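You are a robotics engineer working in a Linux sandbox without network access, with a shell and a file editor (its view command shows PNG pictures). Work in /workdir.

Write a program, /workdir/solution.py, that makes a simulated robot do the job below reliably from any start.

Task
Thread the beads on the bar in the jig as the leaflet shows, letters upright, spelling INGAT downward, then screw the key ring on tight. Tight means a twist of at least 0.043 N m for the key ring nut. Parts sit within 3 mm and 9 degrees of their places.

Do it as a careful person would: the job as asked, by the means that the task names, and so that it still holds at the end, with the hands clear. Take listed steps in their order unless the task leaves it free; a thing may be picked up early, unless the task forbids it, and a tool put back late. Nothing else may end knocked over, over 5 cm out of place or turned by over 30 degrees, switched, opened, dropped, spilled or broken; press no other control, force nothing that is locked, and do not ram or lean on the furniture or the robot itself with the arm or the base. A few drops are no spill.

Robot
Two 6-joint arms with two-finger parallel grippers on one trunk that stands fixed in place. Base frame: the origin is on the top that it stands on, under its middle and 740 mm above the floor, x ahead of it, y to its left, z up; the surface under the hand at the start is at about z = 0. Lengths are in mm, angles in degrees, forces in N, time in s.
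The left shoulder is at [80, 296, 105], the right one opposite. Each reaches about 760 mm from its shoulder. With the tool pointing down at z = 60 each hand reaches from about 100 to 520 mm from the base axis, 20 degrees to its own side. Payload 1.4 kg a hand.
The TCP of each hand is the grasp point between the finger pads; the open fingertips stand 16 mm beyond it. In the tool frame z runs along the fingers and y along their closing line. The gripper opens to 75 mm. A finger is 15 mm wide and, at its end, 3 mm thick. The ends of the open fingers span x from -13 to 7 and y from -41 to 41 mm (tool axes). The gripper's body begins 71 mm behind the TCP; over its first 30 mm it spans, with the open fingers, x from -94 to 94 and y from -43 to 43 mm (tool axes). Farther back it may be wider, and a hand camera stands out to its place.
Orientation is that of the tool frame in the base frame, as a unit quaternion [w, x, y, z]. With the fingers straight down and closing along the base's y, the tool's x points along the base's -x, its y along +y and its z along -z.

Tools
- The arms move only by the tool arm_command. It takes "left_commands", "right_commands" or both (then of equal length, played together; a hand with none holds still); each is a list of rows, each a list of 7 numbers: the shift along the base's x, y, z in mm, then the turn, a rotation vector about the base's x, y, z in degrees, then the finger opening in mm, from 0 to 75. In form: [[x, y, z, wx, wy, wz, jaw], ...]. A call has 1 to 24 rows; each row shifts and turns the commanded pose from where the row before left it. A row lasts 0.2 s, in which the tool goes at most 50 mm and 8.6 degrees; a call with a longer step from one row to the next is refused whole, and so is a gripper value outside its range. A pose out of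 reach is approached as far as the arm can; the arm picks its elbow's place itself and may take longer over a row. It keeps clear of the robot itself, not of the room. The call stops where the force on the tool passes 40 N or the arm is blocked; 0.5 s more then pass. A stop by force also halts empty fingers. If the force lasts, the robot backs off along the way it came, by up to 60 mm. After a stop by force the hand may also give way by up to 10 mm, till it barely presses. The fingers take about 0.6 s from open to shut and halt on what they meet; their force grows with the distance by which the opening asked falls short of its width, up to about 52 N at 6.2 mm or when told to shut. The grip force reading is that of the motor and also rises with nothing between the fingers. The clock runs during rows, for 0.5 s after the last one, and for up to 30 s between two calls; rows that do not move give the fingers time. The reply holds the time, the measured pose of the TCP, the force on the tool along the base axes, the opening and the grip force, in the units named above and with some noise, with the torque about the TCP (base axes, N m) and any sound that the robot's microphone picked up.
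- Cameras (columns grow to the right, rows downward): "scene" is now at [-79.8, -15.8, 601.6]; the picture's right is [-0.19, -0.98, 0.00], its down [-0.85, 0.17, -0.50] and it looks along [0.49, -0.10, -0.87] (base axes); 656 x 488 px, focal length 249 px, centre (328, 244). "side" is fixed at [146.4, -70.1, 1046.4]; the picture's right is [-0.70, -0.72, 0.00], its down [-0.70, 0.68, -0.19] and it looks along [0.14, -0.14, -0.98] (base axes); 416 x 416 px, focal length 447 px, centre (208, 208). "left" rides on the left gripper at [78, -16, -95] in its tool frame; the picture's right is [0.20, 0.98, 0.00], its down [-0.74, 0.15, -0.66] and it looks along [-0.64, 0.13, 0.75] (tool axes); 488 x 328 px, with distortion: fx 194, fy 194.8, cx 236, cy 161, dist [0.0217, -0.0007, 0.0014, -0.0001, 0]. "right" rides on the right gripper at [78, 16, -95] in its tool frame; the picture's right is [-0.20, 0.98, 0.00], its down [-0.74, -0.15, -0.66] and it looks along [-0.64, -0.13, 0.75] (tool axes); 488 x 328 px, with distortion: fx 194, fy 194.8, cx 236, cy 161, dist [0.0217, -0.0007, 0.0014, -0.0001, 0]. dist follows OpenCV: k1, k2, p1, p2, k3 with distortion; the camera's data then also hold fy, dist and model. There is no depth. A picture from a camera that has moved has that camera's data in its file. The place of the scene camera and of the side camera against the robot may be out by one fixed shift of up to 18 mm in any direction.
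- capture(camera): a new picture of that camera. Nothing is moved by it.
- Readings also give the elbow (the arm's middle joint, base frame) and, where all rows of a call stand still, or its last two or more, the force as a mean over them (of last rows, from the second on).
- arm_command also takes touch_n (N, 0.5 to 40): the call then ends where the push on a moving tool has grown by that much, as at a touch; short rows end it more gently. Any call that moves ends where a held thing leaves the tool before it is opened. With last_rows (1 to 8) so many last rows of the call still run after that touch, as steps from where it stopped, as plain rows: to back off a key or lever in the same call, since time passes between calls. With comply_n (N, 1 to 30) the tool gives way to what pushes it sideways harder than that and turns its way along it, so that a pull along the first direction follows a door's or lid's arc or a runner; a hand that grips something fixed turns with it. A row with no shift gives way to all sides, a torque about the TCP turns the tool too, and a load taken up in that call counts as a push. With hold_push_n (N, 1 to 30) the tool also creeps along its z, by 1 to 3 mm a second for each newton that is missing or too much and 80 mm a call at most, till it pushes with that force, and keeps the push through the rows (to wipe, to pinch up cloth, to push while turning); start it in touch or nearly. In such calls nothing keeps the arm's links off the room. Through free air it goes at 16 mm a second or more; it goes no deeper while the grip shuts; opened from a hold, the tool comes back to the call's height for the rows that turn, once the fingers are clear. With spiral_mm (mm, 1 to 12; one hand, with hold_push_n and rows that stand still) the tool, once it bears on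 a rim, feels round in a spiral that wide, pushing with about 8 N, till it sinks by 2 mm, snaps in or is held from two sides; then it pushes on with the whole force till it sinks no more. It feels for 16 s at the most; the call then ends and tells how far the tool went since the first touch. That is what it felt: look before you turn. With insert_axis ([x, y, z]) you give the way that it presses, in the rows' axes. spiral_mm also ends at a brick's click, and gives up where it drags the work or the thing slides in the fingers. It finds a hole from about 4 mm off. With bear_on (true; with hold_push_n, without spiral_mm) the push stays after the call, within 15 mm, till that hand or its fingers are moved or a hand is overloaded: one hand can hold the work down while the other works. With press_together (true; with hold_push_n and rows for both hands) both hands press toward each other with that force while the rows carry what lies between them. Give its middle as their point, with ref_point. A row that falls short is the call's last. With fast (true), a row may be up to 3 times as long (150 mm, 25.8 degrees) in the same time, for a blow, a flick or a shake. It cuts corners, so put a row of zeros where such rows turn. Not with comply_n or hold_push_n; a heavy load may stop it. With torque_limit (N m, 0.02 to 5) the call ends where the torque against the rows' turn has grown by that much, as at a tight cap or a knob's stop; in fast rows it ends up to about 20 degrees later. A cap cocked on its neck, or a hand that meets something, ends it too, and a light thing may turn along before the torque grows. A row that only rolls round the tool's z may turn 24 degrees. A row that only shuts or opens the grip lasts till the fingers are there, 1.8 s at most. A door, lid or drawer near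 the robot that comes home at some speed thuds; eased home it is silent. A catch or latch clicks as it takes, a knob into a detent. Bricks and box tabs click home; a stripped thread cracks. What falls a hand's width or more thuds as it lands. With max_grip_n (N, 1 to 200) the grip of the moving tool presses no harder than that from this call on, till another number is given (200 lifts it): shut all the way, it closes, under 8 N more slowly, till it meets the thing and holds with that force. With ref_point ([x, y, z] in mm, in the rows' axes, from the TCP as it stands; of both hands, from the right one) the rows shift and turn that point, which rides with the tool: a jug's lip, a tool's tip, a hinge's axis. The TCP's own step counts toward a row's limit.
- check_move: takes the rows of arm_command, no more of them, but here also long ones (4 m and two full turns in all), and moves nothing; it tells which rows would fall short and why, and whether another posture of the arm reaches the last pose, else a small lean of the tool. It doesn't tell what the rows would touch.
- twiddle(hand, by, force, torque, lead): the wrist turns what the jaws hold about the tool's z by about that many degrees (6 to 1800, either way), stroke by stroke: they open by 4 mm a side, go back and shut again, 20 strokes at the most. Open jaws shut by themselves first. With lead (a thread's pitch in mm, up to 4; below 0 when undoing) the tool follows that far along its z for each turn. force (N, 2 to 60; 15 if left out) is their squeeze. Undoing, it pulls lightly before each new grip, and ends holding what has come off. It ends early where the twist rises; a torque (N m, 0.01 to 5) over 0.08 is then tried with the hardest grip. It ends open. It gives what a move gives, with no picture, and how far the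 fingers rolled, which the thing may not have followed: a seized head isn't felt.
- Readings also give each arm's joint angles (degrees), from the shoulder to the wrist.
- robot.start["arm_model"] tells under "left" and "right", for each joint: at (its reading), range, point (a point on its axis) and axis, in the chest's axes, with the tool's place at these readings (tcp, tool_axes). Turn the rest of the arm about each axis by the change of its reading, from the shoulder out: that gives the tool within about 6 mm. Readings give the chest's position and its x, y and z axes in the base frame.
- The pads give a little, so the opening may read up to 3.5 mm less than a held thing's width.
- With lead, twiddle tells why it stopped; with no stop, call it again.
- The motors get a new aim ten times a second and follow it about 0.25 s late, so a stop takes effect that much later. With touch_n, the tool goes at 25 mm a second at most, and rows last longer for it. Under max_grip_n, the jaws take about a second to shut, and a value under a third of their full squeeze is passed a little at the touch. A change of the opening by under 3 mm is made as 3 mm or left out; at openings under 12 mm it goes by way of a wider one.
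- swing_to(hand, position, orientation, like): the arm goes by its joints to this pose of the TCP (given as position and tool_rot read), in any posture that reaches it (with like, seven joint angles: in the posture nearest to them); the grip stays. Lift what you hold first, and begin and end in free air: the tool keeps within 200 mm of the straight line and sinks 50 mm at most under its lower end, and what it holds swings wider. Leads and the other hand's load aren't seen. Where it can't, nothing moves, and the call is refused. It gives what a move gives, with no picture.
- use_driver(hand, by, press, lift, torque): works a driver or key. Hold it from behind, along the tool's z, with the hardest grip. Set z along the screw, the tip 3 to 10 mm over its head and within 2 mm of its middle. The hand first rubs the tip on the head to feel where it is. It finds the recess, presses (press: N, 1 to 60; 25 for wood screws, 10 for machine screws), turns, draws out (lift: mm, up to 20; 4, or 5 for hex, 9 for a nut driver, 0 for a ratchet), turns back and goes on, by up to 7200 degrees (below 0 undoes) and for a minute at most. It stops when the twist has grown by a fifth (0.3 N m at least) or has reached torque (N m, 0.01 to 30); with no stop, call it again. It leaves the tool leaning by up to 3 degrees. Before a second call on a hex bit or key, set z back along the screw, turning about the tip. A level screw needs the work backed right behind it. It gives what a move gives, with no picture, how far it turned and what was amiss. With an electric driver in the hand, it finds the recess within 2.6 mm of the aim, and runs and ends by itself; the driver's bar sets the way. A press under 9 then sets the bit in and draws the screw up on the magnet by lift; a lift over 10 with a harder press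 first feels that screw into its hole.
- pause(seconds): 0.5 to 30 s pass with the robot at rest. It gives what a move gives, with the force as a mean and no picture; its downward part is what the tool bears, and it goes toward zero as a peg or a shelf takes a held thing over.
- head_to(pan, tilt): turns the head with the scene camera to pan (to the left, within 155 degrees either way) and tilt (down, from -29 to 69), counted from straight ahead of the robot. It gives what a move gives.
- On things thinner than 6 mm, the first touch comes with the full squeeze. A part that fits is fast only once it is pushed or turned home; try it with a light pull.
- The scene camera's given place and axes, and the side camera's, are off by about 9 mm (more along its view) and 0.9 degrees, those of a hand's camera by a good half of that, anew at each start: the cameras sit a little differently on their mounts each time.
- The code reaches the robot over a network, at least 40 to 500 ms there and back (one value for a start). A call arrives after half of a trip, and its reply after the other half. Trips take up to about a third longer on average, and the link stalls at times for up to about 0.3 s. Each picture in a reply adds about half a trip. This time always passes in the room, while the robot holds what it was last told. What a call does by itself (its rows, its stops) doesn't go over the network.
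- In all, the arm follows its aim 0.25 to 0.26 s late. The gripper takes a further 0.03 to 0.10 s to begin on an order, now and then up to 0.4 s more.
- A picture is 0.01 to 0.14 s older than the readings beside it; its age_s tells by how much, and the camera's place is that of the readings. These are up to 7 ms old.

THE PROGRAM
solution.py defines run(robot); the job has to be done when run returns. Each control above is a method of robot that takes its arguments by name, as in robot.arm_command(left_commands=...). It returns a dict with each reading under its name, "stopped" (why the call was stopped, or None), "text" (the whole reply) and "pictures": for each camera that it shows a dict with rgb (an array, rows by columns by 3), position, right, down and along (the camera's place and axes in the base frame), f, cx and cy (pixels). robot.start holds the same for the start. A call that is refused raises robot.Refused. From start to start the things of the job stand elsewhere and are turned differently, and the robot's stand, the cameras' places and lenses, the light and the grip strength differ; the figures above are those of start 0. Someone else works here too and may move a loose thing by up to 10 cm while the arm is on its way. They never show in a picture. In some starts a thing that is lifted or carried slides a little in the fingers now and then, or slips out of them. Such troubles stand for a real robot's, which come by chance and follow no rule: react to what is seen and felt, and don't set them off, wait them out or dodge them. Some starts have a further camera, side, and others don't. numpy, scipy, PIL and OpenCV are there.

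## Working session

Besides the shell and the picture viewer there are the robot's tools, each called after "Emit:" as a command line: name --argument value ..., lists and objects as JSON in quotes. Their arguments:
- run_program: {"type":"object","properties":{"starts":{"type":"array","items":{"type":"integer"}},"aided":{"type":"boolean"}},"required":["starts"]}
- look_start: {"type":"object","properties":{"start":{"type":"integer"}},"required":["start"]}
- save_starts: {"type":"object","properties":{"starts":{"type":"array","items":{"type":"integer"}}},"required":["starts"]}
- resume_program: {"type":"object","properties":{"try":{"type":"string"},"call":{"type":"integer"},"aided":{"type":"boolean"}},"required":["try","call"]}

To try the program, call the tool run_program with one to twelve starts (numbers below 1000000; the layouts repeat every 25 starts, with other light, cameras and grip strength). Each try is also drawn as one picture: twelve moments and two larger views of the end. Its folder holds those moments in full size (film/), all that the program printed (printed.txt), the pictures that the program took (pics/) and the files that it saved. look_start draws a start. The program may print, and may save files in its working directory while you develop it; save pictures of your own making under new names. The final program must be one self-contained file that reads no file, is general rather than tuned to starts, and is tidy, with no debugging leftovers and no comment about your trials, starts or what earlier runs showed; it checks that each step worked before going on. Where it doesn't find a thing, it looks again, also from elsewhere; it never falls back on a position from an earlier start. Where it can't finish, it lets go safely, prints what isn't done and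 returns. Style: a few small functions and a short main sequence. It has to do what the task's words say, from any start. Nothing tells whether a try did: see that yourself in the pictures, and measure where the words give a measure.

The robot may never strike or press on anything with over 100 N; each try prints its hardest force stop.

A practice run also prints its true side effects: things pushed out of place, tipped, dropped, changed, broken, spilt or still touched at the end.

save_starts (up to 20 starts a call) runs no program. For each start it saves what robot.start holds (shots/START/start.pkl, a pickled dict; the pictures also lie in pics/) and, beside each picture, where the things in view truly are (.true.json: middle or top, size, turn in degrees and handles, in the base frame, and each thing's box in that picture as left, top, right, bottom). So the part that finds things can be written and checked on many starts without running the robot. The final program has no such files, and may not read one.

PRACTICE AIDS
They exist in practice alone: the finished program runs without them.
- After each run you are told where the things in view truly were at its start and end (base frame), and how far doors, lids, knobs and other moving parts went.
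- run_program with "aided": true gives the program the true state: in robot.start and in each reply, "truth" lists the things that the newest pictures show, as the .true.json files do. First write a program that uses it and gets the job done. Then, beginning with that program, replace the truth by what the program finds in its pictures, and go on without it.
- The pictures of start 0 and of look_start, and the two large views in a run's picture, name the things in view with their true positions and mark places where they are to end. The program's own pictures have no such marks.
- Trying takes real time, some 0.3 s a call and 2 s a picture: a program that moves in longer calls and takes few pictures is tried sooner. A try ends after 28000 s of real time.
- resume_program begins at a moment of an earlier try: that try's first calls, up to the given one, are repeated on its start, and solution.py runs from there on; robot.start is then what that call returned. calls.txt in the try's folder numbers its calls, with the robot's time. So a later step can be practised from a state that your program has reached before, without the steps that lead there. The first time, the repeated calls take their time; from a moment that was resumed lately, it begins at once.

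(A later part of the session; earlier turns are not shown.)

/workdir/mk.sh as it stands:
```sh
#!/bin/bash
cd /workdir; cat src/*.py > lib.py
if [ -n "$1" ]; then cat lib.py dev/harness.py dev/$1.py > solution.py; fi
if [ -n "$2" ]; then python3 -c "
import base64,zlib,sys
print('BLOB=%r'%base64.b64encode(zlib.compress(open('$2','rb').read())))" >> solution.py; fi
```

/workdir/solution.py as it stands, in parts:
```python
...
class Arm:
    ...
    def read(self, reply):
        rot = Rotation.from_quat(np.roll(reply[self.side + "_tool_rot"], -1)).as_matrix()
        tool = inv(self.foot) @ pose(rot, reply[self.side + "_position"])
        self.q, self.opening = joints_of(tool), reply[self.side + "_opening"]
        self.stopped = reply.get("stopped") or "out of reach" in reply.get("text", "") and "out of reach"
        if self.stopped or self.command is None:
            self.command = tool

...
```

```bash
cd /workdir && cat src/50_parts.py src/55_sight.py src/60_bench.py
```

```text
# ---------------------------------------------------------------- parts

HOLD = np.array([1.0, 0, 13])
RING_HEIGHT, RING_RADIUS = 21.5, 10.7
RING = circle(RING_RADIUS, 0) @ spin(X, 90) + RING_HEIGHT * Z
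# The ways in which each shape can lie: the tilt of its hole and its roll about that.
LIES = {"cube": [(0, 0), (90, 0), (90, 45)], "flower": [(0, 0), (90, 30)],
        "round": [(0, 0), (80, 0)], "nut": [(0, 0), (90, -28), (90, -14), (90, 0), (90, 14), (90, 28)]}
CUBE_TURNS = pose(turn(np.array([0 * X, X, -X, Y, -Y, 2 * X]) * 90))


def facing(heading, pitch, at=(0, 0, 0)):
    """Poses of the tool that hold a thing at a place; with more pitch the camera is lower."""
    return pose(spin(Z, heading) @ spin(Y, np.negative(pitch)) @ DOWN, at) @ pose(at=-HOLD)


def outside(shape, points):
    """How far points lie outside of a shape."""
    x, y, z = points.T
    radius = np.hypot(x, y)
    side = {"cube": box_gap(points[:, :2], 0, 5.5) - 1.5, "round": np.hypot(radius, z) - 8.5,
            "flower": radius - 7.8 + 0.7 * np.cos(6 * np.arctan2(y, x)), "nut": radius - 6.8}[shape]
    edge = {"cube": 0.8, "round": 0.1, "flower": 2.5, "nut": 0.3}[shape]
    end = np.maximum(z + 1.5 * (shape == "nut"), -z)
    return box_gap(np.c_[np.maximum(side + 7, 0), end], 0, 7 - edge) - edge


def skin(shape):
    """Points on a shape's surface, one to the square millimetre, and their normals."""
    points = lattice(*[span(-9, 9, 1)] * 3)
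    points = points[abs(outside(shape, points) + 0.01) < 0.5]
    normals = np.array([outside(shape, points + d) - outside(shape, points - d) for d in np.eye(3) / 10]).T
    normals /= norm(normals, axis=1, keepdims=True) + 1e-9
    return points - normals * outside(shape, points)[:, None], normals


def glyph(letter):
    """A face's letter, or its hole if it has none: 16 mm wide, ten pixels to the millimetre."""
    image = np.zeros((200, 200), np.float32)
    if letter:
        image += cv2.putText(np.uint8(image), letter, (60, 130), cv2.FONT_HERSHEY_SIMPLEX, 3.1, 255, 14) / 255
    else:
        cv2.circle(image, (100, 100), 24, 1, -1)
    left, top, width, height = cv2.boundingRect(np.uint8(image > 0.5))
    return cv2.getRectSubPix(cv2.GaussianBlur(image, (0, 0), 4), (161, 161), (left + width / 2, top + height / 2))


def ink(faces, points, normals):
    """How dark a bead's surface is from its hole and letters, and how that stands out on each face."""
    dark, pattern = np.zeros((2, len(points)))
    for frame, image in faces:
        _, across, up = (points @ frame[:3, :3]).T
        some = (normals @ frame[:3, 0] > 0.8) & (np.maximum(abs(across), abs(up)) < 5.5)
        dark[some] = image[np.intp(80.5 - 10 * up[some]), np.intp(80.5 + 10 * across[some])]
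        pattern[some] = dark[some] - dark[some].mean()
    return dark, pattern


class Part:
    """A bead or the nut. Its frame lies in the middle of its body, with z up along its hole."""

    def __init__(self, colour, shape, letter=""):
        self.colour, self.shape = colour, shape
        self.name = "key ring" if shape == "nut" else colour + " bead"
        self.points, self.normals = skin(shape)
        tilts, rolls = np.transpose(LIES[shape])
        self.lies = spin(X, tilts) @ spin(Z, rolls)
        self.faces = [(frame, glyph("")) for frame in pose(spin(Y, [90, -90]))]
        self.faces += [(frame, glyph(letter)) for frame in pose(spin(Z, [0, 90, 180, 270])) if letter]
        self.dark, self.pattern = ink(self.faces, self.points, self.normals)
        self.width = 17.0 if shape in ("flower", "round") else 14.0
        self.reversible = shape != "nut" and letter in "HINOSXZ"
        step = {"cube": 90, "flower": 60, "round": 15, "nut": 180}[shape]
        ends = spin(X, [0, 180][:1 + self.reversible])
        self.alike = pose(spin(Z, np.arange(0, 360, step))[:, None] @ ends).reshape(-1, 4, 4)
        self.pose, self.sightings = None, []

    def balls(self):
        balls = np.array([[0, 0, 0, 10.0], [0, 0, RING_HEIGHT, 12]])[:1 + (self.shape == "nut")]
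        return apply(self.pose, balls[:, :3]), balls[:, 3]

    def flips(self, poses):
        """The quarter turns from each pose to an upright one."""
        up = abs(poses[..., 2, 2]) if self.reversible else poses[..., 2, 2]
        return 1 * (up < (0.9 if self.shape == "round" else 0.7)) + (up < -0.7)

    def resting(self, poses):
        """The poses that the part falls into when let go, and by how many degrees it tips."""
        ups = poses[..., 2, :3]
        faces = np.sign(ups) * np.eye(3)[abs(ups).argmax(-1)]
        if self.shape != "cube":
            faces = np.where(abs(ups[..., 2:]) > 0.75, ups * Z, ups * [1, 1, 0])
        faces = (poses[..., :3, :3] @ faces[..., None])[..., 0]
        faces /= norm(faces, axis=-1, keepdims=True)
        angles = np.degrees(np.arccos(np.clip(faces[..., 2], -1, 1)))
        axes = np.cross(faces, Z)
        tips = turn(axes * (angles / (norm(axes, axis=-1) + 1e-9))[..., None])
        return self.grounded(pose(tips @ poses[..., :3, :3], poses[..., :3, 3])), angles

    def grounded(self, poses):
        """The poses, moved up or down till the part touches the board or the table."""
        points = apply(poses, np.vstack([self.points[::3], RING[:24 * (self.shape == 'nut')]]))
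        return shifted(poses, np.multiply.outer((ground(points) - points[..., 2]).max(-1), Z))

    def put(self, found):
        """Takes a pose: among those that look alike, the nearest to the last."""
        poses, last = found @ self.alike, np.eye(4) if self.pose is None else self.pose
        self.pose = poses[((poses * last)[:, :3, :3].sum((1, 2)) + 9 * (poses[:, 2, 2] > -0.7)).argmax()]

    def grasps(self, pitches):
        """Poses of the tool in the part's frame."""
        step = {"cube": 90, "flower": 30}.get(self.shape, 15)
        grasps = facing(*lattice(np.arange(0, 360, step), pitches).T)
        if self.shape != "nut":
            return grasps
        grasps = shifted(grasps, -1.5 * Z * abs(grasps[:, :1, 1]))
        x, y, z = np.moveaxis(apply(inv(grasps), RING), -1, 0)
        return grasps[~((abs(y) > 5) & (z < 18) & (x < 8.5) & (x > 0.65 * z - 18)).any(1)]


# ---------------------------------------------------------------- parts in pictures

# Logarithms of red and of blue over green, less those of the board, as real and imaginary part.
TINTS = {"red": 0.84 + 0.15j, "purple": 0.09 + 0.45j, "blue": -0.39 + 0.31j, "green": -0.5 - 0.19j,
         "yellow": 0.06 - 0.82j, "pink": 0.37 + 0.19j, "orange": 0.34 - 0.5j, "teal": -0.83 + 0.06j}


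def disc(radius):
    return cv2.getStructuringElement(cv2.MORPH_ELLIPSE, (2 * int(radius) + 1,) * 2)


def peaks(image, where, size):
    """How far the pixels of one region rise over all that is larger than a disc of that size there."""
    image = cv2.GaussianBlur(image, (0, 0), 0.5)
    lowest = cv2.erode(np.where(where, cv2.medianBlur(image, 5), 9), disc(size))
    return np.where(where, image - cv2.dilate(np.where(where, lowest, -9), disc(size)), np.nan)


def likeness(view, part, far):
    """For each pixel, from -1 to 1, how much it looks like a part at this distance."""
    if part.colour in TINTS:
        ratio = view.tint / TINTS[part.colour]
        like = np.clip(5 * (ratio.real - abs(ratio.imag) / 2 - 0.42), -1, view.colours == part.colour)
        return np.where(view.hidden, np.maximum(like, 0), like).astype(np.float32)
    size = 13 * view.lens[0, 0] / far
    light = peaks(view.grey, view.board, size) / 0.14 - 2.3
    bluish = peaks(view.tint.imag - view.tint.real, view.table, size) / 0.04 - 2.5
    plain = 10 * (0.25 - abs(view.tint + 0.05))
    return np.nan_to_num(np.clip(np.minimum(np.fmax(light, bluish), plain), -1, 1)).astype(np.float32)


def sighting(view, part, place):
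    """A view, with the images that poses of a part near a place are matched to.

    They hold the likeness, the dark marks, and the edges' strength with their direction doubled.
    """
    far = norm(view.pose[:3, 3] - place)
    marks = cv2.morphologyEx(view.grey, cv2.MORPH_BLACKHAT, disc(3 * view.lens[0, 0] / far))
    level = np.nan_to_num(view.sample(view.grey, place + lattice(*[[-4, 0, 4]] * 3))).mean()
    down, right = np.gradient(view.rgb / np.exp(level), axis=(0, 1))
    edges = ((right + 1j * down) ** 2).mean(2) + 1e-9
    edges *= np.log1p(5 * np.sqrt(abs(edges))) / abs(edges) * ~view.hidden
    return view, np.float32(np.dstack([likeness(view, part, far), np.minimum(marks, 0.8), edges.real, edges.imag]))


def along_edges(loops, sighted):
    """How strongly closed lines in space run along edges in a picture, on average."""
    view, images = sighted
    sides = np.roll(loops, -1, -2) - loops
    edges = view.sample(images, loops + np.multiply.outer([1, 3, 5], sides) / 6)[..., 2:].mean(0) @ [1, 1j]
    ways = (view.pixels(loops + sides) - view.pixels(loops)) @ [1, 1j] + 1e-9
    return -np.nansum((edges * abs(ways) ** 3 / ways ** 2).real, -1) / abs(ways).sum(-1)


def evidence(part, poses, sighted):
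    """How well a picture bears out each pose: by colour, by hole and letters, by outline and by ring."""
    view, images = sighted
    points = apply(poses, part.points)
    like, marks = np.moveaxis(view.sample(images, points)[..., :2], -1, 0)
    eyes = apply(inv(poses), view.pose[:3, 3])
    eyes /= norm(eyes, axis=1, keepdims=True)
    slant, ups = eyes @ part.normals.T, poses[:, 2, :3]
    areas, ring = np.maximum(slant, 0) / part.width ** 2, np.zeros(len(poses))
    if part.shape == "nut":
        mirrored = 2 * slant * (ups @ part.normals.T) - (eyes * ups).sum(1, keepdims=True)
        areas *= np.clip(1 + 1.5 * mirrored, 0.2, 1)
        aside = np.cross(np.cross(Y, RING - RING_HEIGHT * Z), eyes[:, None])
        aside /= norm(aside, axis=-1, keepdims=True)
        ring = sum(along_edges(apply(poses, RING + side * aside), sighted) for side in (1, -1))
    farthest = (view.pixels(points) @ circle(1, 0, 28)[:, :2].T).argmax(1)
    return np.array([np.nansum(areas * like * (1 - part.dark), 1),
                     20 * np.nansum(areas * (part.pattern * marks - 0.03 * part.dark), 1),
                     1.5 * along_edges(np.take_along_axis(points, farthest[..., None], 1), sighted), 1.2 * ring])


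def legibility(part, found, view):
    """How well a part's hole and letters show in a pose, on the faces that the camera sees squarely."""
    grid, total = lattice([7], *[span(-5, 5, 0.5)] * 2) * [1, 1, -1], 0
    for frame, image in part.faces:
        eye = apply(inv(found @ frame), view.pose[:3, 3])
        squarely = eye[0] / norm(eye) - 0.4
        patch = view.sample(view.grey, apply(found @ frame, grid)).reshape(21, 21).T
        if squarely > 0 and not np.isnan(patch).any():
            match = cv2.matchTemplate(-patch, image[40:121:5, 40:121:5], cv2.TM_CCOEFF_NORMED)
            total += 6 * squarely * (match.max() - 0.6)
    return total


def support(part, found, sighted):
    """How well a part shows in a pose: about 2 if clearly, about 0 if not at all."""
    colour, marks, rim, ring = evidence(part, found[None], sighted)[:, 0]
    if part.shape == "nut":
        return 2 * min(colour + rim, ring - 0.2)
    return min(colour + marks + rim, 5 * colour)


def fit(part, place, sightings, dice):
    """The pose on the ground near a place that fits some pictures best."""
    def worth(tries):
        return np.array([sum(evidence(part, some, sighted).sum(0) for sighted in sightings) for some in tries])

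    places, poses = place + lattice(*[span(-4, 4, 2)] * 2, [0]), []
    for lie in part.lies:
        tries = part.grounded(pose(spin(Z, np.arange(0, 360, 10))[:, None] @ lie, places))
        poses.append(tries.reshape(-1, 4, 4)[worth(tries).argmax()])
    poses = np.array(poses)
    scores = worth([poses])[0]
    for step in np.geomspace(1.2, 0.15, 7):
        steps = dice.normal(0, step, (30, len(poses), 6)) * (dice.random((30, len(poses), 6)) < 0.7)
        tries = part.grounded(moved(poses, steps * [1, 1, 0, 0, 0, 6]))
        gains = np.vstack([scores, worth(tries.reshape(6, -1, 4, 4)).reshape(30, -1)])
        poses, scores = np.vstack([[poses], tries])[gains.argmax(0), range(len(poses))], gains.max(0)
    if part.shape == "cube":
        poses = (poses[:, None] @ CUBE_TURNS).reshape(-1, 4, 4)
    scores = worth([poses])[0] + 0.03 * poses[:, 2, 2] * (1 if part.pose is None else part.pose[2, 2])
    if part.shape != "nut":
        scores += [sum(legibility(part, one, view) for view, _ in sightings) for one in poses]
    return poses[scores.argmax()]


def blobs(view, part):
    """The likeliest places on the ground for a part in a view, each with a score."""
    xs, ys = span(-450, 450, 3), span(-300, 240, 3)
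    places = lattice(xs, ys, [7])
    places[:, 2] += ground(places)
    like = likeness(view, part, max(100, 0.9 * view.pose[2, 3]))
    like[view.clutter | view.jig & (like <= 0)] = -1
    seen = np.nan_to_num(view.sample(like, places), nan=-1).reshape(len(xs), len(ys))
    way = view.pose[:3, 3] - places
    score = cv2.GaussianBlur(seen, (0, 0), 1.4).ravel() + 0.5 * way[:, 2] / norm(way, axis=1) - norm(way, axis=1) / 800
    found = []
    while len(found) < 3 and score.max() > 0:
        found.append((score.max(), places[score.argmax()], view))
        score[norm(places - found[-1][1], axis=1) < 25] = -1
    return found


# ---------------------------------------------------------------- the bench and ways across it

def see_board(robot):
    """The board's pose in the base frame, and a scene view in the board's frame."""
    reply = robot.start
    for pan in (0, -30, 30, 0):
        scene = View(reply["pictures"]["scene"])
        board, score = find_board(scene)
        if score > 175:
            scene.pose = inv(board) @ scene.pose
            return board, scene
        robot.head_to(pan=pan, tilt=55)
        reply = robot.capture(camera="scene")
    raise Trouble("the bead board is not to be found")


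class Bench:
    """What stands where, and how the arms keep clear of it."""

    def __init__(self, robot):
        board, scene = see_board(robot)
        self.leaflet = find_leaflet(scene)
        self.arms = sorted((Arm(robot, side, board) for side in ("left", "right")),
                           key=lambda arm: norm(arm.stand[:2, 3] - BAR))
        self.parts, self.threaded = [Part(*one) for one in CHARM + SPARES], 0
        self.dice, self.failed_grasps = np.random.default_rng(0), []

    def gaps(self, points, arm, but=None):
        """The distances from points to all that an arm must not touch, but for one part."""
        other, from_base = self.arms[arm is self.arms[0]], apply(inv(arm.base()), points)
        x, y, z = np.moveaxis(apply(inv(self.leaflet), points), -1, 0)
        lean = np.arctan2(LEAFLET_DEPTH, LEAFLET_HEIGHT)
        gaps = [np.maximum.reduce([z * np.sin(lean) - y * np.cos(lean), abs(x) - LEAFLET_HALF - 5,
                                   z - LEAFLET_HEIGHT, y - LEAFLET_BACK + 0.2 * z]) - 4,
                WALL - points[..., 1],
                pole_gap(points, CUSHION, 11, 18),
                pole_gap(from_base, 0, 55, 25), pole_gap(from_base, 0, 38, 700),
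                box_gap(from_base, other.foot[:3, 3], ARM_FOOT), pole_gap(from_base, other.foot[:2, 3], 60, 130),
                pole_gap(points, BAR, 10, FOOT_TOP + BEAD * min(self.threaded, 7))]
        if but != "bar":
            gaps.append(pole_gap(points, BAR, 3, BAR_TOP))
        balls = [part.balls() for part in self.parts if part is not but and part.pose is not None]
        centres, radii = other.balls(other.q, other.jaw)
        centres, radii = (np.concatenate(both) for both in zip((centres, radii + 30), *balls))
        apart = cdist(points.reshape(-1, 3), centres) - radii
        return np.minimum.reduce(gaps + [apart.min(1).reshape(points.shape[:-1])])

    def clearance(self, arm, q, jaw, but=None):
        """The room around an arm at joint angles; at a part, its fingertips may go low."""
        centres, radii = arm.balls(q, jaw)
        below = ground_gap(centres) - radii
        below[..., :8] = 4 * below[..., :8] + 8 if but else below[..., :8] - 15
        return np.minimum(np.minimum(self.gaps(centres, arm, but) - radii, below).min(-1), 4 * arm.own_gap(q, jaw))

    def routes(self, start, goal, vias):
        """Random ways between joint angles, by so many others that lie mostly higher; the shortest first."""
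        shares = np.sort(self.dice.random((80, vias, 1)), 1).round(1)
        detours = [0, -30, 0, -10, 0, 0] + self.dice.normal(size=(80, vias, 6)) * [10, 15, 15, 15, 10, 15]
        between = start + shares * (goal - start) + self.dice.random((80, 1, 1)) * detours
        between = np.clip(between, LOW_STOP + 4, HIGH_STOP - 4)
        routes = np.concatenate([np.tile(start, (80, 1, 1)), between, np.tile(goal, (80, 1, 1))], 1)
        return routes[abs(np.diff(routes, axis=1)).sum((1, 2)).argsort()[:80 if vias else 1]]

    def travel(self, arm, goal):
        """Moves an arm to joint angles. Toward the ends of the way, it may have as little room as there."""
        if leeway(goal) < -3:
            raise Trouble("out of the %s arm's reach" % arm.side)
        jaw, ends = max(arm.jaw, arm.opening), np.array([arm.q, goal])
        ends_room = self.clearance(arm, ends, jaw) - 2

        def is_free(route, count):
            q = np.linspace(route[:-1], route[1:], count).reshape(-1, 6)
            far = cdist(tool_of(q)[:, :3, 3], tool_of(ends)[:, :3, 3])
            return all(self.clearance(arm, q, jaw) >= np.minimum(arm.margin(), (ends_room + 0.15 * far).min(1)))

        for vias in (0, 1, 1, 2, 2, 2, 2):
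            for route in self.routes(*ends, vias):
                if is_free(route, 12) and is_free(route, 150):
                    if arm.send(np.repeat(route[1:], 2, 0)[:-1], step=15 if arm.load else 30):
                        return
                    raise Trouble("the %s arm was stopped: %s" % (arm.side, arm.stopped))
        raise Trouble("no free way for the %s arm" % arm.side)

    def ease(self, arm, tools, jaw, but=None):
        """How comfortably an arm takes poses of its tool; below zero where it cannot."""
        q = arm.joints(tools)
        ease = np.minimum(leeway(q), 8)
        some = ease > 0
        if some.any():
            ease[some] = np.minimum(ease[some], self.clearance(arm, q[some], jaw, but) - 1)
        return ease

    def viewpoint(self, arm, spot, far, aside):
        """Joint angles from which an arm's camera sees a spot from above, at least so far off."""
        heading, pitch, side, farther = self.dice.uniform([-120, -45, -20, 1], [120, 50, 20, 2.2], (4000, 4)).T
        rots = spin(Z, arm.heading(spot) + heading) @ spin(Y, -pitch) @ spin(X, side) @ DOWN
        cameras = arm.camera(pose(rots))
        sights = cameras[:, :3, :3] @ [0, -0.3, 0.95]
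        q = arm.joints(pose(rots, spot - cameras[:, :3, 3] - sights * far * farther[:, None]))
        lines = spot - sights[:, None] * span(30, 140, 10)[:, None]
        blocked = np.minimum(self.gaps(lines, arm), ground_gap(lines)).min(1) < 9
        cost = 100 * farther + np.maximum(pitch, -3 * pitch) + 80 * blocked
        cost += 0.1 * abs(q - arm.q).sum(1) if aside is None else abs(heading - aside)
        for best in sorted(np.flatnonzero(leeway(q) > 3), key=cost.take):
            if all(self.clearance(arm, q[best], jaw) > arm.margin() for jaw in (0, arm.jaw)):
                return q[best]
        raise Trouble("the %s arm cannot look there" % arm.side)

    def clutter(self, arm):
        """The corners of convex bodies that hide the board or the table from an arm's camera."""
        other = self.arms[arm is self.arms[0]]
        yield block([9, 9], FOOT_TOP + BEAD * min(self.threaded, 6)) + [*BAR, 0]
        yield block([3, 3], BAR_TOP + 2) + [*BAR, 0]
        yield block([10, 10], 18) + [*CUSHION, 0]
        yield apply(arm.base(), block([35, 35], 500))
        yield apply(self.leaflet, [[x, share * LEAFLET_DEPTH - 3, share * LEAFLET_HEIGHT]
                                   for x in (-LEAFLET_HALF - 5, LEAFLET_HALF + 5) for share in (0, 1)])
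        for one in (arm, other):
            yield apply(arm.base() @ one.foot, block(ARM_FOOT[:2], 20))
            yield apply(arm.base() @ one.foot, block([40, 40], 130))

    def look(self, arm):
        """A picture by an arm's camera, with its colours, and with where bare board and table show."""
        view = arm.look()
        view.clutter = np.any([view.hidden] + [view.covered(thing) for thing in self.clutter(arm)], 0)
        view.jig = view.covered(block(JIG_HALF + 1, JIG_TOP + 1) + [*BAR, 0])
        view.board = view.covered(block(BOARD_HALF - 1, BOARD_TOP)[1::2]) & ~view.clutter & ~view.jig
        view.table = ~view.covered(block(BOARD_HALF + 1, BOARD_TOP)) & ~view.clutter & ~view.jig
        red, green, blue = np.moveaxis(cv2.GaussianBlur(np.log(view.rgb + 5), (0, 0), 0.6), -1, 0)
        tint = red - green + 1j * (blue - green)
        if view.fixed:
            arm.balance = np.median(tint[view.board].real) + 1j * np.median(tint[view.board].imag)
        view.tint = (tint - arm.balance).astype(np.complex64)
        ratios = [view.tint / one + 1e-6 for one in TINTS.values()]
        unlike = [abs(np.angle(ratio)) + 0.3 * abs(np.log(abs(ratio))) for ratio in ratios]
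        view.colours = np.array(list(TINTS))[np.argmin(unlike, 0)]
        return view

    def look_at(self, arm, spot, far, aside=None):
        self.travel(arm, self.viewpoint(arm, np.asarray(spot, float), far, aside))
        return self.look(arm)
```

```bash
cd /workdir && cat src/65_find.py src/70_plan.py
```

```text
# ---------------------------------------------------------------- finding the parts

SURVEY = [(0, -20), (-70, -60), (-220, -60), (-220, 60), (-70, 60), (70, 60), (220, 60), (220, -60), (70, -60)]
FOLDED = [-25, 110, 80, 0, 0]
SEEN = 0.7


def calibrate(bench, arm):
    """Looks all over the board, so that the arm learns its errors; gives the views."""
    arm.jaw, views = 75.0, []
    for count, spot in enumerate(SURVEY * 3):
        with suppress(Trouble):
            views.append(bench.look_at(arm, [*spot, 0], 230 if arm.fixes else 300))
            if count + 1 >= len(SURVEY) and len(arm.fixes) > 3:
                arm.tips = find_fingertips(arm.brightest)
                arm.calibrate()
                return [view for view in views + [bench.look(arm)] if view.fixed]
    raise Trouble("the %s hand's camera does not find the board's grid" % arm.side)


def recognise(bench, part, view, place):
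    """How well a part shows near a place in a view, and its pose there."""
    sighted = sighting(view, part, place)
    found = fit(part, place, [sighted], bench.dice)
    shows = support(part, found, sighted)
    if part.colour == "white" and SEEN < shows < 1.5:
        shows *= recognise(bench, bench.parts[len(CHARM) - 1], view, place)[0] < max(shows, 1.5)
    return shows, found


def locate(bench, part, views):
    """Sets a part's pose if it shows in one of the views."""
    spots = sorted((blob for view in views for blob in blobs(view, part)), key=lambda blob: -blob[0])
    best = SEEN
    for _, place, view in spots[:8]:
        shows, found = recognise(bench, part, view, place)
        if shows > best:
            best, part.sightings = shows, []
            part.put(found)
        if best > 1.5:
            break
    return best > SEEN


def fold(bench, arm):
    """Folds an arm up, turned as far outward as the wall allows."""
    for pan in (50, 0, -20):
        folded = np.r_[pan * np.sign(arm.foot[1, 3]), FOLDED]
        with suppress(Trouble):
            if bench.clearance(arm, folded, 75) > 30:
                return bench.travel(arm, folded)


def survey(bench, arm):
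    """Calibrates an arm and notes where the parts lie."""
    views = calibrate(bench, arm)
    for part in bench.parts:
        locate(bench, part, views)


def examine(bench, part, view):
    """Fits a part's pose to a new view, and to the last ones unless it has moved; tells whether it shows."""
    shows, found = recognise(bench, part, view, part.pose[:3, 3])
    if shows < SEEN:
        return False
    sighted = sighting(view, part, found[:3, 3])
    still = norm((found - part.pose)[:3, 3]) < 5 and support(part, part.pose, sighted) > 0.4 * shows
    part.sightings = (part.sightings[-3:] if still else []) + [sighted]
    part.put(fit(part, found[:3, 3], part.sightings, bench.dice) if part.sightings[1:] else found)
    return True


def is_gone(part, view):
    return part.pose is None or support(part, part.pose, sighting(view, part, part.pose[:3, 3])) < -1


def note_others(bench, view):
    """Looks for those other parts that are no longer where they were."""
    for other in bench.parts[bench.threaded + 1:]:
        if is_gone(other, view):
            locate(bench, other, [view])


def inspect(bench, part):
    """Looks closely at a part from two sides, following it if it lies elsewhere; tells whether it shows."""
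    part.sightings = []
    for aside in (-45, 45, 0, -70, 70):
        view = bench.look_at(bench.arms[0], part.pose[:3, 3], 150, aside)
        if not examine(bench, part, view):
            if not locate(bench, part, [view]) and aside >= 0 and not part.sightings:
                return False
        elif part.sightings[1:]:
            note_others(bench, view)
            return True
    return bool(part.sightings)


def find(bench, part):
    """Gets a close look at a part; where it is not, searches in ever wider circles."""
    last = np.zeros(3) if part.pose is None else part.pose[:3, 3] * [1, 1, 0]
    spots = lattice(span(-360, 360, 120), [-170, -60, 50, 130], [0])
    for spot in [last] + sorted(spots, key=lambda spot: norm(spot - last)):
        with suppress(Trouble):
            if part.pose is not None and inspect(bench, part):
                return
        part.pose = None
        with suppress(Trouble):
            locate(bench, part, [bench.look_at(bench.arms[0], spot, 250)])
    raise Trouble("the %s is not to be found" % part.name)


# ---------------------------------------------------------------- planning

Plan = namedtuple("Plan", "ease grasp jaw end threads", defaults=[-np.inf, None, None, None, False])
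NEXT_PITCHES = ([15, 20, 25], [-45, 55], [-135, 140])
HOVER = 40 * Z
FINGER_END = lattice([-6, 7], [-15, 15], [16.5])
SPARE, EASY = 13, 2


def raised(part, grasps):
    """Grasps of a part where it lies, moved up as far as the fingertips need to clear the ground."""
    tips = apply(part.pose @ grasps, FINGER_END)
    lack = (ground(part.pose[:3, 3]) + 1.5 - tips[..., 2]).max(-1)
    return inv(part.pose) @ shifted(part.pose @ grasps, np.outer(np.maximum(lack, 0), Z))


def reach_ease(bench, arm, part, tools, jaw):
    """How easily an arm comes down to poses with its fingers around a part."""
    ease = np.full(tools.shape[:-2], -99.0)
    for rise in (0, 0.5, 1):
        some = (tools[..., 2, 2] < -0.4) & (abs(tools[..., 2, 1]) < 0.6) & ((ease > 0) | (rise == 0))
        if some.any():
            now = bench.ease(arm, shifted(tools[some], rise * HOVER), jaw, part)
            ease[some] = np.minimum(now, ease[some]) if rise else now
    for failed in bench.failed_grasps:
        ease -= 4 * (norm((tools - failed) * [40, 40, 40, 1], axis=(-2, -1)) < 25)
    return ease - 20 * abs(tools[..., 2, 1])


def plan_threading(bench, arm, part):
    """The best way to take an upright part to the bar's tip."""
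    if part.pose[2, 2] < 0.999:
        return Plan()
    jaw = part.width + SPARE
    grasps = raised(part, part.grasps(span(20, 25, 5) if part.shape == "nut" else span(10, 35, 5)))
    taking = reach_ease(bench, arm, part, part.pose @ grasps, jaw)
    step = {"cube": 90, "flower": 60}.get(part.shape, 30)
    ends = pose(spin(Z, np.arange(0, 360, step)), [*BAR, BAR_TOP + 7])
    tools = ends[:, None] @ grasps
    giving = np.minimum(*(bench.ease(arm, shifted(tools, rise * Z), jaw, "bar") for rise in (22, -7)))
    ease = np.minimum(taking, giving)
    end, grasp = np.unravel_index((ease - 9 * abs(grasps[:, 2, 0])).argmax(), ease.shape)
    return Plan(ease[end, grasp], grasps[grasp], jaw, ends[end], True)


def free_spots(bench, arm, part):
    """Roomy places on the board, near to the arm that threads and within this arm's reach."""
    spots = lattice(span(-240, 240, 20), span(-85, 85, 17), [BOARD_TOP + 7])
    far, main = (norm(spots[:, :2] - one.stand[:2, 3], axis=1) for one in (arm, bench.arms[0]))
    room = np.minimum(bench.gaps(spots, arm, part), norm(spots[:, :2] - BAR, axis=1) - 50)
    worth = np.minimum(room, 45) - 0.1 * abs(main - 320) - 0.2 * np.maximum(far - 400, 0)
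    return spots[np.argsort(worth + bench.dice.normal(0, 4, len(spots)))[-14:]]


def plan_setting_down(bench, arm, part, grasps, taking, jaw, flips):
    """The best move to a pose on the board that is at most so many flips from upright."""
    picked, pitch = lattice(np.flatnonzero(taking > EASY * (taking > EASY).any()), span(-40, 45, 5)).T
    if not len(picked):
        return Plan()
    grasps, taking = grasps[picked.astype(int)], taking[picked.astype(int)]
    rests, tipping = part.resting(facing(0 * pitch, pitch) @ inv(grasps))
    chance = 8.0 ** -part.flips(rests) * ((tipping < 16) & (part.flips(rests) <= flips)) + 1e-9
    tries = bench.dice.choice(len(pitch), 1500, p=chance / chance.sum())
    places = bench.dice.choice(free_spots(bench, arm, part), len(tries))
    heading = arm.heading(places) + bench.dice.uniform(-115, 115, len(tries))
    grasps, tipping = grasps[tries], tipping[tries]
    ends = shifted(part.grounded(facing(heading, pitch[tries], places) @ inv(grasps)), 0.7 * Z)
    ease = np.minimum(taking[tries], reach_ease(bench, arm, part, ends @ grasps, jaw))
    rests, worth = part.resting(ends)[0], ease - 200
    for count, pitches in enumerate(NEXT_PITCHES):
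        some = np.flatnonzero((part.flips(rests) == count) & (ease > 0))
        some = some[np.argsort(0.2 * tipping[some] - ease[some])[:40]]
        if len(some):
            tools = rests[some, None] @ part.grasps(pitches)
            then = reach_ease(bench, bench.arms[0], part, tools, part.width + SPARE).max(1)
            worth[some] = (ease[some] + then - 0.2 * tipping[some] - 30 * count
                           - 70 * (np.minimum(ease[some], then - 1) < EASY))
    best = worth.argmax()
    return Plan(ease[best], grasps[best], jaw, ends[best])


def plan_moving(bench, arm, part):
    """The best way to take a part by its sides and set it down nearer to upright."""
    jaw = part.width + SPARE
    grasps = part.grasps(span(-175, 180, 5))
    tools = part.pose @ grasps
    grasps = raised(part, grasps[(abs(tools[:, 2, 1]) < 0.35) & (tools[:, 2, 2] < -0.4)])
    grasps = np.vstack([grasps, inv(part.pose) @ shifted(part.pose @ grasps, 2 * Z)])
    taking = reach_ease(bench, arm, part, part.pose @ grasps, jaw) - np.repeat([0, 3], len(grasps) // 2)
    return plan_setting_down(bench, arm, part, grasps, taking, jaw, part.flips(part.pose))


def plan_pinching(bench, arm, part):
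    """The best way to pinch a part that is hard to get at from any side, and move it to more room."""
    pitch, aside, higher = lattice(span(-40, 45, 5), [-4, 0, 4], [0, 3]).T
    best = (-np.inf,)
    for heading in range(0, 360, 10):
        along, across = spin(Z, heading).T[:2]
        points = part.points @ part.pose[:3, :3].T
        reach = points[abs(points @ along) < 8] @ across
        middle = part.pose[:3, 3] + across * (reach.max() + reach.min()) / 2
        tools = facing(heading + 0 * pitch, pitch, middle + np.outer(aside, along) + np.outer(higher, Z))
        jaw = np.ptp(reach) + SPARE - 4
        taking = reach_ease(bench, arm, part, tools, jaw) - abs(aside) / 4 - higher / 3
        askew = 1 - abs(across @ part.pose[:3, :3]).max()
        if taking.max() - 5 * askew > best[0] and (part.shape != "nut" or askew < 0.02):
            best = taking.max() - 5 * askew, inv(part.pose) @ tools, taking, jaw
    return plan_setting_down(bench, arm, part, *best[1:], 2) if best[1:] else Plan()


def best_plan(bench, arm, part):
    """The most direct plan that is easy enough, or else the easiest."""
    plans = []
    for planner in (plan_threading, plan_moving, plan_pinching):
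        plans.append(planner(bench, arm, part))
        if plans[-1].ease > EASY:
            break
    plan = max(plans, key=lambda plan: plan.ease)
    if plan.ease <= 0:
        raise Trouble("there is no way to take the " + part.name)
    return plan
```

```bash
cd /workdir && cat src/80_handle.py src/85_screw.py src/90_main.py; cat dev/harness.py dev/full.py rep.py; sed -n 122,165p src/20_view.py
```

```text
# ---------------------------------------------------------------- handling

AROUND, OVER_TIP, ON_BAR = np.array([[1.2, 1.2, 1.2, 2.5, 2.5, 4], [0.6, 0.6, 1.5, 3, 3, 5], [1, 1, 1.5, 3, 3, 5]])
TRIES_AT_TIP = 1.3 * np.array([0 * X, X, -X, Y, -Y])


def approach(bench, arm, part, plan):
    """Brings the open fingers down over a part; tells whether the plan still suits what shows from there."""
    planned, arm.jaw = part.pose, plan.jaw
    bench.travel(arm, arm.joints(shifted(planned @ plan.grasp, HOVER)))
    for rise in (8, None):
        view = bench.look(arm)
        if not examine(bench, part, view) and is_gone(part, view):
            raise Trouble("the %s has moved" % part.name)
        if part.shape == "round":
            part.put(part.pose @ pose(spin(Z, turn_of(inv(part.pose) @ planned)[2])))
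        if norm(change(planned, part.pose) / np.repeat([6, 14], 3)) > 1:
            arm.glide(shifted(planned @ plan.grasp, HOVER))
            return False
        if rise:
            arm.glide(shifted(part.pose @ plan.grasp, rise * Z))
    return True


def take(bench, arm, part, plan):
    """Grips the part between the fingers and lifts it."""
    if arm.settle(part.pose @ plan.grasp, AROUND) > 2.5:
        raise Trouble("the fingers do not get around the " + part.name)
    opening = arm.grip(0)
    if not arm.holds() or plan.threads and abs(opening + 0.6 - part.width) > 1.5:
        raise Trouble("the fingers do not close well on the " + part.name)
    bench.look(arm)
    held = inv(arm.tool()) @ part.pose
    held[:3, :3] = turn(np.degrees(np.cross(held[:3, :3] @ plan.grasp[:3, 1], Y))) @ held[:3, :3]
    held[1, 3] = inv(plan.grasp)[1, 3]
    arm.load, arm.held, part.pose = part, held, None
    if not arm.glide(shifted(arm.tool(), HOVER)):
        raise Trouble("the %s did not come up" % part.name)


def carry(bench, arm, goal):
    """Takes the part in the fingers to a pose, and gets the hand's bearings there."""
    bench.travel(arm, arm.joints(goal @ inv(arm.held)))
    bench.look(arm)
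    if not arm.holds():
        raise Trouble("the %s slipped out" % arm.load.name)


def release(arm, jaw, rise):
    arm.grip(jaw)
    arm.load = None
    arm.glide(shifted(arm.tool(), rise * Z))


def set_down(bench, arm, plan):
    part = arm.load
    end = shifted(part.grounded(plan.end @ plan.grasp @ arm.held), 0.5 * Z)
    carry(bench, arm, shifted(end, HOVER))
    arm.glide(shifted(end, 6 * Z) @ inv(arm.held))
    bench.look(arm)
    arm.settle(end, np.array([4, 4, 1, 3, 3, 6]), arm.held, tries=3)
    part.put(part.resting(arm.tool() @ arm.held)[0])
    release(arm, plan.jaw, HOVER[2])


def slip_over_tip(bench, arm, end, depths):
    """Lowers the part in the fingers on the bar's tip; tells whether it sinks so deep."""
    bottom = arm.held @ pose(at=-7 * Z)
    arm.settle(shifted(end, -4.5 * Z), OVER_TIP, bottom)
    for depth in depths:
        goal = shifted(end, -(7 + depth) * Z)
        if arm.settle(goal, ON_BAR, bottom, tries=3) > 9 or (arm.tool() @ bottom - goal)[2, 3] > 2.2:
            return False
    return True


def thread(bench, arm, plan):
    """Slips the part in the fingers over the bar's tip, feeling for its hole, and lets it go."""
    part = arm.load
    carry(bench, arm, shifted(plan.end, 16 * Z))
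    for offset in TRIES_AT_TIP @ spin(Z, -arm.heading(BAR)):
        arm.glide(shifted(plan.end, offset + 8 * Z) @ inv(arm.held))
        bench.look(arm)
        if slip_over_tip(bench, arm, shifted(plan.end, offset), [4] if part.shape == "nut" else [4, 10]):
            part.put(arm.tool() @ arm.held)
            return release(arm, plan.jaw, 38)
        if not arm.holds():
            break
    raise Trouble("the %s does not go on the bar" % part.name)


def free_hand(bench, arm):
    """After a mishap, puts down what a hand holds and takes it up out of the way."""
    part = arm.load
    for rise in (25, 0, 0):
        with suppress(Trouble):
            if part and arm.holds():
                arm.glide(shifted(arm.tool(), rise * Z))
                grasps, jaw = inv(arm.held)[None], arm.opening + SPARE
                return set_down(bench, arm, plan_setting_down(bench, arm, part, grasps, np.array([8.0]), jaw, 2))
    if arm.load:
        part.put(part.resting(arm.tool() @ arm.held)[0])
    with suppress(Trouble):
        release(arm, max(arm.jaw, 30), 25)


def pick_up(bench, arm, part):
    """Gets a part into the fingers; gives the plan by which it is held."""
    for _ in range(3):
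        plan = best_plan(bench, arm, part)
        tool = part.pose @ plan.grasp
        try:
            if approach(bench, arm, part, plan):
                take(bench, arm, part, plan)
                return plan
        except Trouble:
            bench.failed_grasps.append(tool)
            raise
    raise Trouble("the %s does not lie still" % part.name)


def bring_to_bar(bench, arm, part):
    """Works on a part, setting it upright if need be, till it has left the fingers over the bar's tip."""
    for _ in range(16):
        find(bench, part)
        try:
            plan = pick_up(bench, arm, part)
            (thread if plan.threads else set_down)(bench, arm, plan)
        except Trouble as trouble:
            print("Trying again: %s." % trouble)
            free_hand(bench, arm)
        if norm(part.pose[:2, 3] - BAR) < 10:
            return
    raise Trouble("the %s does not get to the bar" % part.name)


def is_on_bar(bench, arm, bead):
    """Tells whether a bead shows in its place on the bar; from then on it counts as part of the stack."""
    place = np.array([*BAR, FOOT_TOP + BEAD * (bench.threaded + 0.5)])
    poses = pose(spin(Z, span(0, 85, 5))[:, None], place + np.outer(span(-3, 3, 1), Z)).reshape(-1, 4, 4)
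    bead.pose = None
    for aside in (0, 50, -50):
        with suppress(Trouble):
            view = bench.look_at(arm, place, 150, aside)
            view.board = ~view.hidden
            sighted = sighting(view, bead, place)
            if support(bead, poses[evidence(bead, poses, sighted).sum(0).argmax()], sighted) > SEEN:
                return True
    return False




# ---------------------------------------------------------------- screwing

THREAD_PITCH, NUT_JAW, NUT_GRIP, TIGHT = 0.7, 38, 40, 0.13
NUT_ON_TIP, NUT_HOME = BAR_TOP + 3, BAR_TOP - 1


def around_nut(arm, angles, height, pitch=6):
    return facing(arm.heading(BAR) + angles, pitch + 0 * angles, [*BAR, height])


def angle_of(arm, frame):
    """How far the tool or the nut is turned at the bar, from the arm's own direction."""
    return (np.degrees(np.arctan2(-frame[0, 1], frame[1, 1])) - arm.heading(BAR) + 180) % 360 - 180


def turn_hand(arm, angle, height, **options):
    arm.send(arm.joints(around_nut(arm, span(angle_of(arm, arm.tool()), angle, 6.5), height)), **options)


def regrip(bench, arm, angle, height):
    """Grips the nut anew at an angle; tells whether it is between the fingers."""
    arm.grip(NUT_JAW)
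    turn_hand(arm, angle, height + 0.5)
    bench.look(arm)
    arm.settle(around_nut(arm, angle, height) @ pose(at=HOLD), ON_BAR, pose(at=HOLD), tries=6)
    return arm.grip(0, NUT_GRIP) > 10


def tighten(bench, arm, ring):
    """Turns the nut clockwise till it resists, and does so again in a new grip. False if it is missing.

    Each grip follows the ring's angle, since the ring has to stay flat between the fingers.
    """
    height, resisted = NUT_ON_TIP, False
    for _ in range(30):
        start, end = (ring + 22, ring - 18) if resisted else (min((ring + 70) % 180 - 70, 100), -85)
        if not regrip(bench, arm, start, height):
            return False
        turn_hand(arm, end, height, torque_limit=TIGHT)
        resists = "torque" in (arm.stopped or "")
        if resists and resisted:
            return True
        ring, resisted = angle_of(arm, arm.tool()), resists
        height = max(height - THREAD_PITCH * (start - ring) / 360, NUT_HOME)
    raise Trouble("the key ring does not get tight")


def screw_on(bench, arm, nut):
    """Takes the hand to the nut on the bar's tip, tightens it and draws back; tells whether it was there."""
    nut.pose[:3, 3] = *BAR, NUT_ON_TIP
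    above, arm.jaw = around_nut(arm, 0.0, NUT_ON_TIP + 45, 28), NUT_JAW
    bench.travel(arm, arm.joints(above))
    arm.glide(around_nut(arm, 0.0, NUT_ON_TIP))
    try:
        return tighten(bench, arm, angle_of(arm, nut.pose))
    finally:
        arm.grip(NUT_JAW)
        turn_hand(arm, 0, NUT_ON_TIP)
        arm.glide(above)




# ---------------------------------------------------------------- the job

def mount(bench, arm, part):
    """Gets a bead on the bar, or the key ring on its tip and tight."""
    for _ in range(5):
        bring_to_bar(bench, arm, part)
        if (screw_on if part.shape == "nut" else is_on_bar)(bench, arm, part):
            bench.threaded += 1
            return
    raise Trouble("the %s does not stay on the bar" % part.name)


def run(robot):
    try:
        bench = Bench(robot)
    except Trouble as trouble:
        print("Nothing is done: %s." % trouble)
        return
    arm, idle_arm = bench.arms
    try:
        fold(bench, idle_arm)
        survey(bench, arm)
        for part in bench.parts[:len(CHARM)]:
            mount(bench, arm, part)
        print("The beads are on the bar and the key ring is tight.")
    except Exception as trouble:
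        missing = ", ".join(part.name for part in bench.parts[bench.threaded:len(CHARM)])
        print("Not done (%s). Still to be put on: %s." % (trouble, missing))
        free_hand(bench, arm)
    fold(bench, arm)
import pickle, time, traceback
np.set_printoptions(precision=2,suppress=True,linewidth=170)
class Log:
    def __init__(s,robot): s.r=robot; s.start=robot.start; s.Refused=robot.Refused; s.log=[('start',{},robot.start)]; s.notes=[]; s.truth={}; s.see(robot.start)
    def see(s,r):
        for t in r.get('truth') or []: s.truth[t['name']]=t
    def __getattr__(s,n):
        def f(**k):
            r=getattr(s.r,n)(**k); s.log.append((n,k,r)); s.see(r); return r
        return f
    def note(s,*a): s.notes.append((len(s.log)-1,)+a)
    def save(s):
        for i,(n,k,r) in enumerate(s.log):
            if i and r.get('pictures'):
                r['pictures']={c:{a:b for a,b in p.items() if a!='rgb'} for c,p in r['pictures'].items()}
        pickle.dump((s.log,s.notes),open('log.pkl','wb'))
job=run
def run(robot):
    r=Log(robot)
    try: main(r)
    except Exception as e: print(repr(e),[(f.name,f.lineno) for f in traceback.extract_tb(e.__traceback__) if f.name!='g'][-5:])
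    finally: r.save()
def tcp_pose(heading,tilt,at,side=0): return pose(spin(Z,heading)@spin(Y,-tilt)@spin(X,side)@DOWN,at)
def true_pose(robot,name):
    b=robot.truth['bead board'];B=pose(spin(Z,b['yaw']),[*b['centre'][:2],0]);t=robot.truth[name]
    return inv(B)@pose(spin(Z,t['yaw']),t['centre'])
def say(a,tag):
    r=a.reply;s=a.side
    print(tag,'tcp',a.tool()[:3,3],'jaw',r[s+'_opening'],r[s+'_gripper_force'],'F',r[s+'_ft_force'],'T',r[s+'_torque'],r['stopped'],[l for l in r['text'].split('\n') if not l.split(':')[0] in r and l.strip()][:3])
def outward(a,at):
    o=np.asarray(at)[:2]-a.stand[:2,3];return np.degrees(np.arctan2(o[1],o[0]))
def calib(b,a):
    h=outward(a,BAR);R=spin(Z,h);bar=np.r_[BAR,0]
    for dh,tilt,side,o,s,z in [(0,28,0,-20,0,205),(35,30,0,-10,0,195),(-35,30,0,-10,30,195),(0,20,15,-60,-50,175),(0,20,-15,-70,50,175),(0,40,0,-70,0,210)]:
        b.travel(a,a.joints(tcp_pose(h+dh,tilt,bar+R@[o,s,z],side)));a.look()
    a.tips=find_fingertips(a.brightest);a.calibrate();a.look()
_look=Arm.look
def _noted(self,*a,**k):
    v=_look(self,*a,**k);self.robot.note('look',self.side,v.pose,self.tool(),self.opening,v.fixed);return v
Arm.look=_noted
def checkpoint(robot,b,tag):
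    b.robot=None
    for a in b.arms: a.robot=None
    st=dict(b.__dict__,arms=[dict(a.__dict__,eye=dict(a.eye.__dict__,rgb=None,grey=None,hidden=None),brightest=a.brightest.astype(np.float16),reply={k:v for k,v in a.reply.items() if k!='pictures'}) for a in b.arms],parts=[p.__dict__ for p in b.parts],truth=robot.truth)
    for k in list(st):
        if k in('views',): st[k]=[]
    pickle.dump(st,open(f'ck_{tag}.pkl','wb'));print('ck',tag,len(robot.log)-1,end=' ')
    b.robot=robot
    for a in b.arms: a.robot=robot
def restore(robot,blob):
    import base64,zlib
    st=pickle.loads(zlib.decompress(base64.b64decode(blob)))
    def make(c,d): o=c.__new__(c);o.__dict__.update(d);return o
    robot.truth.update(st.pop('truth'))
    b=make(Bench,st);b.robot=robot;b.parts=[make(Part,p) for p in b.parts];b.arms=[make(Arm,a) for a in b.arms]
    for a in b.arms: a.robot=robot;a.eye=make(View,a.eye);a.brightest=a.brightest.astype(np.float32)
    return b

import functools
EV=[]
def plain(x):
    if isinstance(x,Part): return dict(name=x.name,pose=x.pose)
    if isinstance(x,Arm): return dict(side=x.side,tool=x.tool(),held=x.held,q=x.q,opening=x.opening,load=x.load and x.load.name)
    if isinstance(x,Plan): return tuple(x)
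    if isinstance(x,(np.ndarray,float,int,bool,str,np.floating,np.bool_)): return x
    if isinstance(x,tuple): return tuple(map(plain,x))
def traced(name):
    f=globals()[name]
    @functools.wraps(f)
    def g(*a,**k):
        R=ROBOT[0];i=len(R.log)-1;before=[plain(x) for x in a];t=time.process_time()
        try:
            r=f(*a,**k);R.note('call',name,i,before,[plain(x) for x in a],plain(r),None,time.process_time()-t);return r
        except Exception as e:
            R.note('call',name,i,before,[plain(x) for x in a],None,repr(e),time.process_time()-t);raise
    globals()[name]=g
for n in 'survey locate examine recognise inspect find approach take carry set_down slip_over_tip thread is_on_bar free_hand best_plan mount regrip turn_hand screw_on'.split(): traced(n)
ROBOT=[None]
def main(robot):
    ROBOT[0]=robot;job(robot)
    print('calls',len(robot.log),'cpu',round(time.process_time()))
from an import *
import glob
for d in sorted(glob.glob('runs/%s*'%sys.argv[1])):
    if not os.path.exists(d+'/log.pkl'): print(d,'no log');continue
    R=Run(d[5:]);n=len(R.log)-1;o=[]
    for k,z,m in zip(KEYS,(42,56,70,84,98,112,126,154),(60,90,90,90,90,90,1,1)):
        t=R.true(n,k);ok=t and norm(t['at']-[*BAR,z])<3
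        o.append(f"{(t['yaw']+m/2)%m-m/2:.0f}"+(f"/t{t['tilt']}" if t['tilt']>3 else '') if ok else f"{k}:{t and t['at']}")
    st=[R.log[n[0]][2]['stopped'] or '' for n in R.calls if n[2]=='turn_hand' and 'torque_limit' in R.log[n[0]][1]]
    print(d[5:],n,'yaws',' '.join(o),'| strokes',''.join('T' if 'torque' in s else 'x' if s else '.' for s in st),'| takes',sum(n[2]=='take' for n in R.calls),'tips',''.join('01'[bool(n[6])] for n in R.calls if n[2]=='slip_over_tip'))
    for c in R.calls:
        if c[7] and c[2] in('approach','take','thread','set_down','find','best_plan','is_on_bar','screw_on'): print('   ',c[3],c[0],c[2],c[7][9:-2])
        if c[2]=='is_on_bar' and c[6] is False: print('   ',c[0],'not on bar',R.true(c[0],c[4][2]['name'])['at'])
    """Points on thin bright lines: their pixels, the lines' normals, strength and ground."""
    smooth = cv2.GaussianBlur(view.grey, (0, 0), 1.1)
    gx, gy, xx, yy, xy = (cv2.Sobel(smooth, -1, a, b, scale=(a + b) / 8)
                          for a, b in ((1, 0), (0, 1), (2, 0), (0, 2), (1, 1)))
    spread = np.hypot((xx - yy) / 2, xy)
    strength = spread - (xx + yy) / 2
    angle = np.arctan2(-2 * xy, yy - xx) / 2
    normal = np.dstack([np.cos(angle), np.sin(angle)])
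    offset = (gx * normal[..., 0] + gy * normal[..., 1]) / np.maximum(strength, 1e-6)
    ground = cv2.medianBlur(view.grey, 5)
    flat = cv2.morphologyEx(ground, cv2.MORPH_GRADIENT, np.ones((7, 7), np.uint8)) < 0.35
    good = flat & (abs(offset) < 0.55) & (strength > 0.005) & (spread > 0.3 * strength)
    good[:3] = good[view.hidden] = good[:, :3] = good[:, -3:] = False
    pixels = np.argwhere(good)[:, ::-1] + offset[good, None] * normal[good]
    return pixels, normal[good], strength[good], ground[good]


class GridFit:
    """Fits a view's pose to the board's 10 mm grid, from one patch outward."""
    ORIGIN = np.array([0.0, 5.0, BOARD_TOP])

    def __init__(self, view):
        pixels, normal, strength, ground = grid_points(view)
        self.start = shifted(view.pose, -self.ORIGIN)
        rays, places = view.rays(pixels), view.on_level(pixels, BOARD_TOP)
        across = np.c_[normal, -(normal * rays[:, :2]).sum(1)] @ view.pose[:3, :3].T
        slant = np.arctan2(abs(across[:, 1]), abs(across[:, 0])) - np.pi / 4
        depth = (places - view.pose[:3, 3]) @ view.pose[:3, 2]
        good = ((abs(places[:, :2]) < BOARD_HALF + 12).all(1) & (abs(slant) > 0.35)
                & (depth ** 2 < 3 * view.lens[0, 0] * self.start[2, 3]))
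        if good.sum() < 200:
            raise Trouble("no grid in view")
        good &= ground < np.percentile(ground[good], 30) + 0.5
        good &= strength >= np.sort(strength[good])[-3000:][0]
        self.rays, self.places = rays[good], (places[good] - self.ORIGIN)[:, :2]
        self.axis = (slant[good] > 0).astype(int)
        self.weight = np.minimum(strength[good] / np.percentile(strength[good], 75), 1) ** 2

    def step(self, camera, weight, scale, lines=None):
        way, index = self.rays @ camera[:3, :3].T, (np.arange(len(self.axis)), self.axis)
        reach = -way * camera[2, 3] / way[:, 2:]
        place = (reach + camera[:3, 3])[index]
        self.miss = (place + 5) % 10 - 5 if lines is None else place - lines
        slope = np.eye(3)[self.axis]
```

```bash
cd /workdir && ./mk.sh full && python3 -c "import ast;ast.parse(open('solution.py').read())"
```

```text
(no output)
```

Emit:
run_program --starts '[110]' --aided true

```text
start 110: the program ran to its end; ended at 1383 s after 507 calls; force stops 0; side effects: none; picture: runs/037_start110/film.png
truly, at the start (base frame, mm): red flower bead middle [378.0, -112.0, 15.0], turned 99.0 degrees; purple letter bead middle [210.0, -18.0, 15.0], turned 92.0 degrees; blue letter bead middle [380.0, -320.0, 15.0], turned 122.0 degrees; green letter bead middle [341.0, -45.0, 15.0], turned -169.0 degrees; yellow letter bead middle [337.0, -103.0, 15.0], turned -157.0 degrees; pink letter bead middle [101.0, -12.0, 15.0], turned -141.0 degrees; white round bead middle [206.0, -124.0, 15.0], turned -169.0 degrees; key ring nut middle [314.0, -264.0, 15.0], turned -64.0 degrees; teal letter bead middle [477.0, -237.0, 15.0], turned -55.0 degrees; charm bar middle [318.0, -170.0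, 76.0], turned -45.0 degrees; bead board middle [332.0, -156.0, 15.0], turned -45.0 degrees; orange letter bead middle [301.0, -53.0, 15.0], turned -48.0 degrees; bead charm leaflet middle [543.0, -21.0, 133.0], turned -47.0 degrees
truly, at the end (base frame, mm): red flower bead middle [318.0, -170.0, 42.0], turned 93.0 degrees; purple letter bead middle [318.0, -170.0, 56.0], turned 168.0 degrees; blue letter bead middle [318.0, -170.0, 70.0], turned 179.0 degrees; green letter bead middle [319.0, -170.0, 84.0], turned -76.0 degrees; yellow letter bead middle [318.0, -170.0, 98.0], turned -56.0 degrees; pink letter bead middle [318.0, -170.0, 112.0], turned -48.0 degrees; white round bead middle [318.0, -170.0, 126.0], turned -80.0 degrees; key ring nut middle [318.0, -170.0, 154.0], turned 14.0 degrees; charm bar middle [318.0, -170.0, 76.0], turned -45.0 degrees; bead board middle [332.0, -156.0, 15.0], turned -45.0 degrees; orange letter bead middle [300.0, -53.0, 15.0], turned -48.0 degrees; teal letter bead middle [477.0, -237.0, 15.0], turned -55.0 degrees
Not done (the key ring does not get tight). Still to be put on: key ring.
calls 508 cpu 125
```

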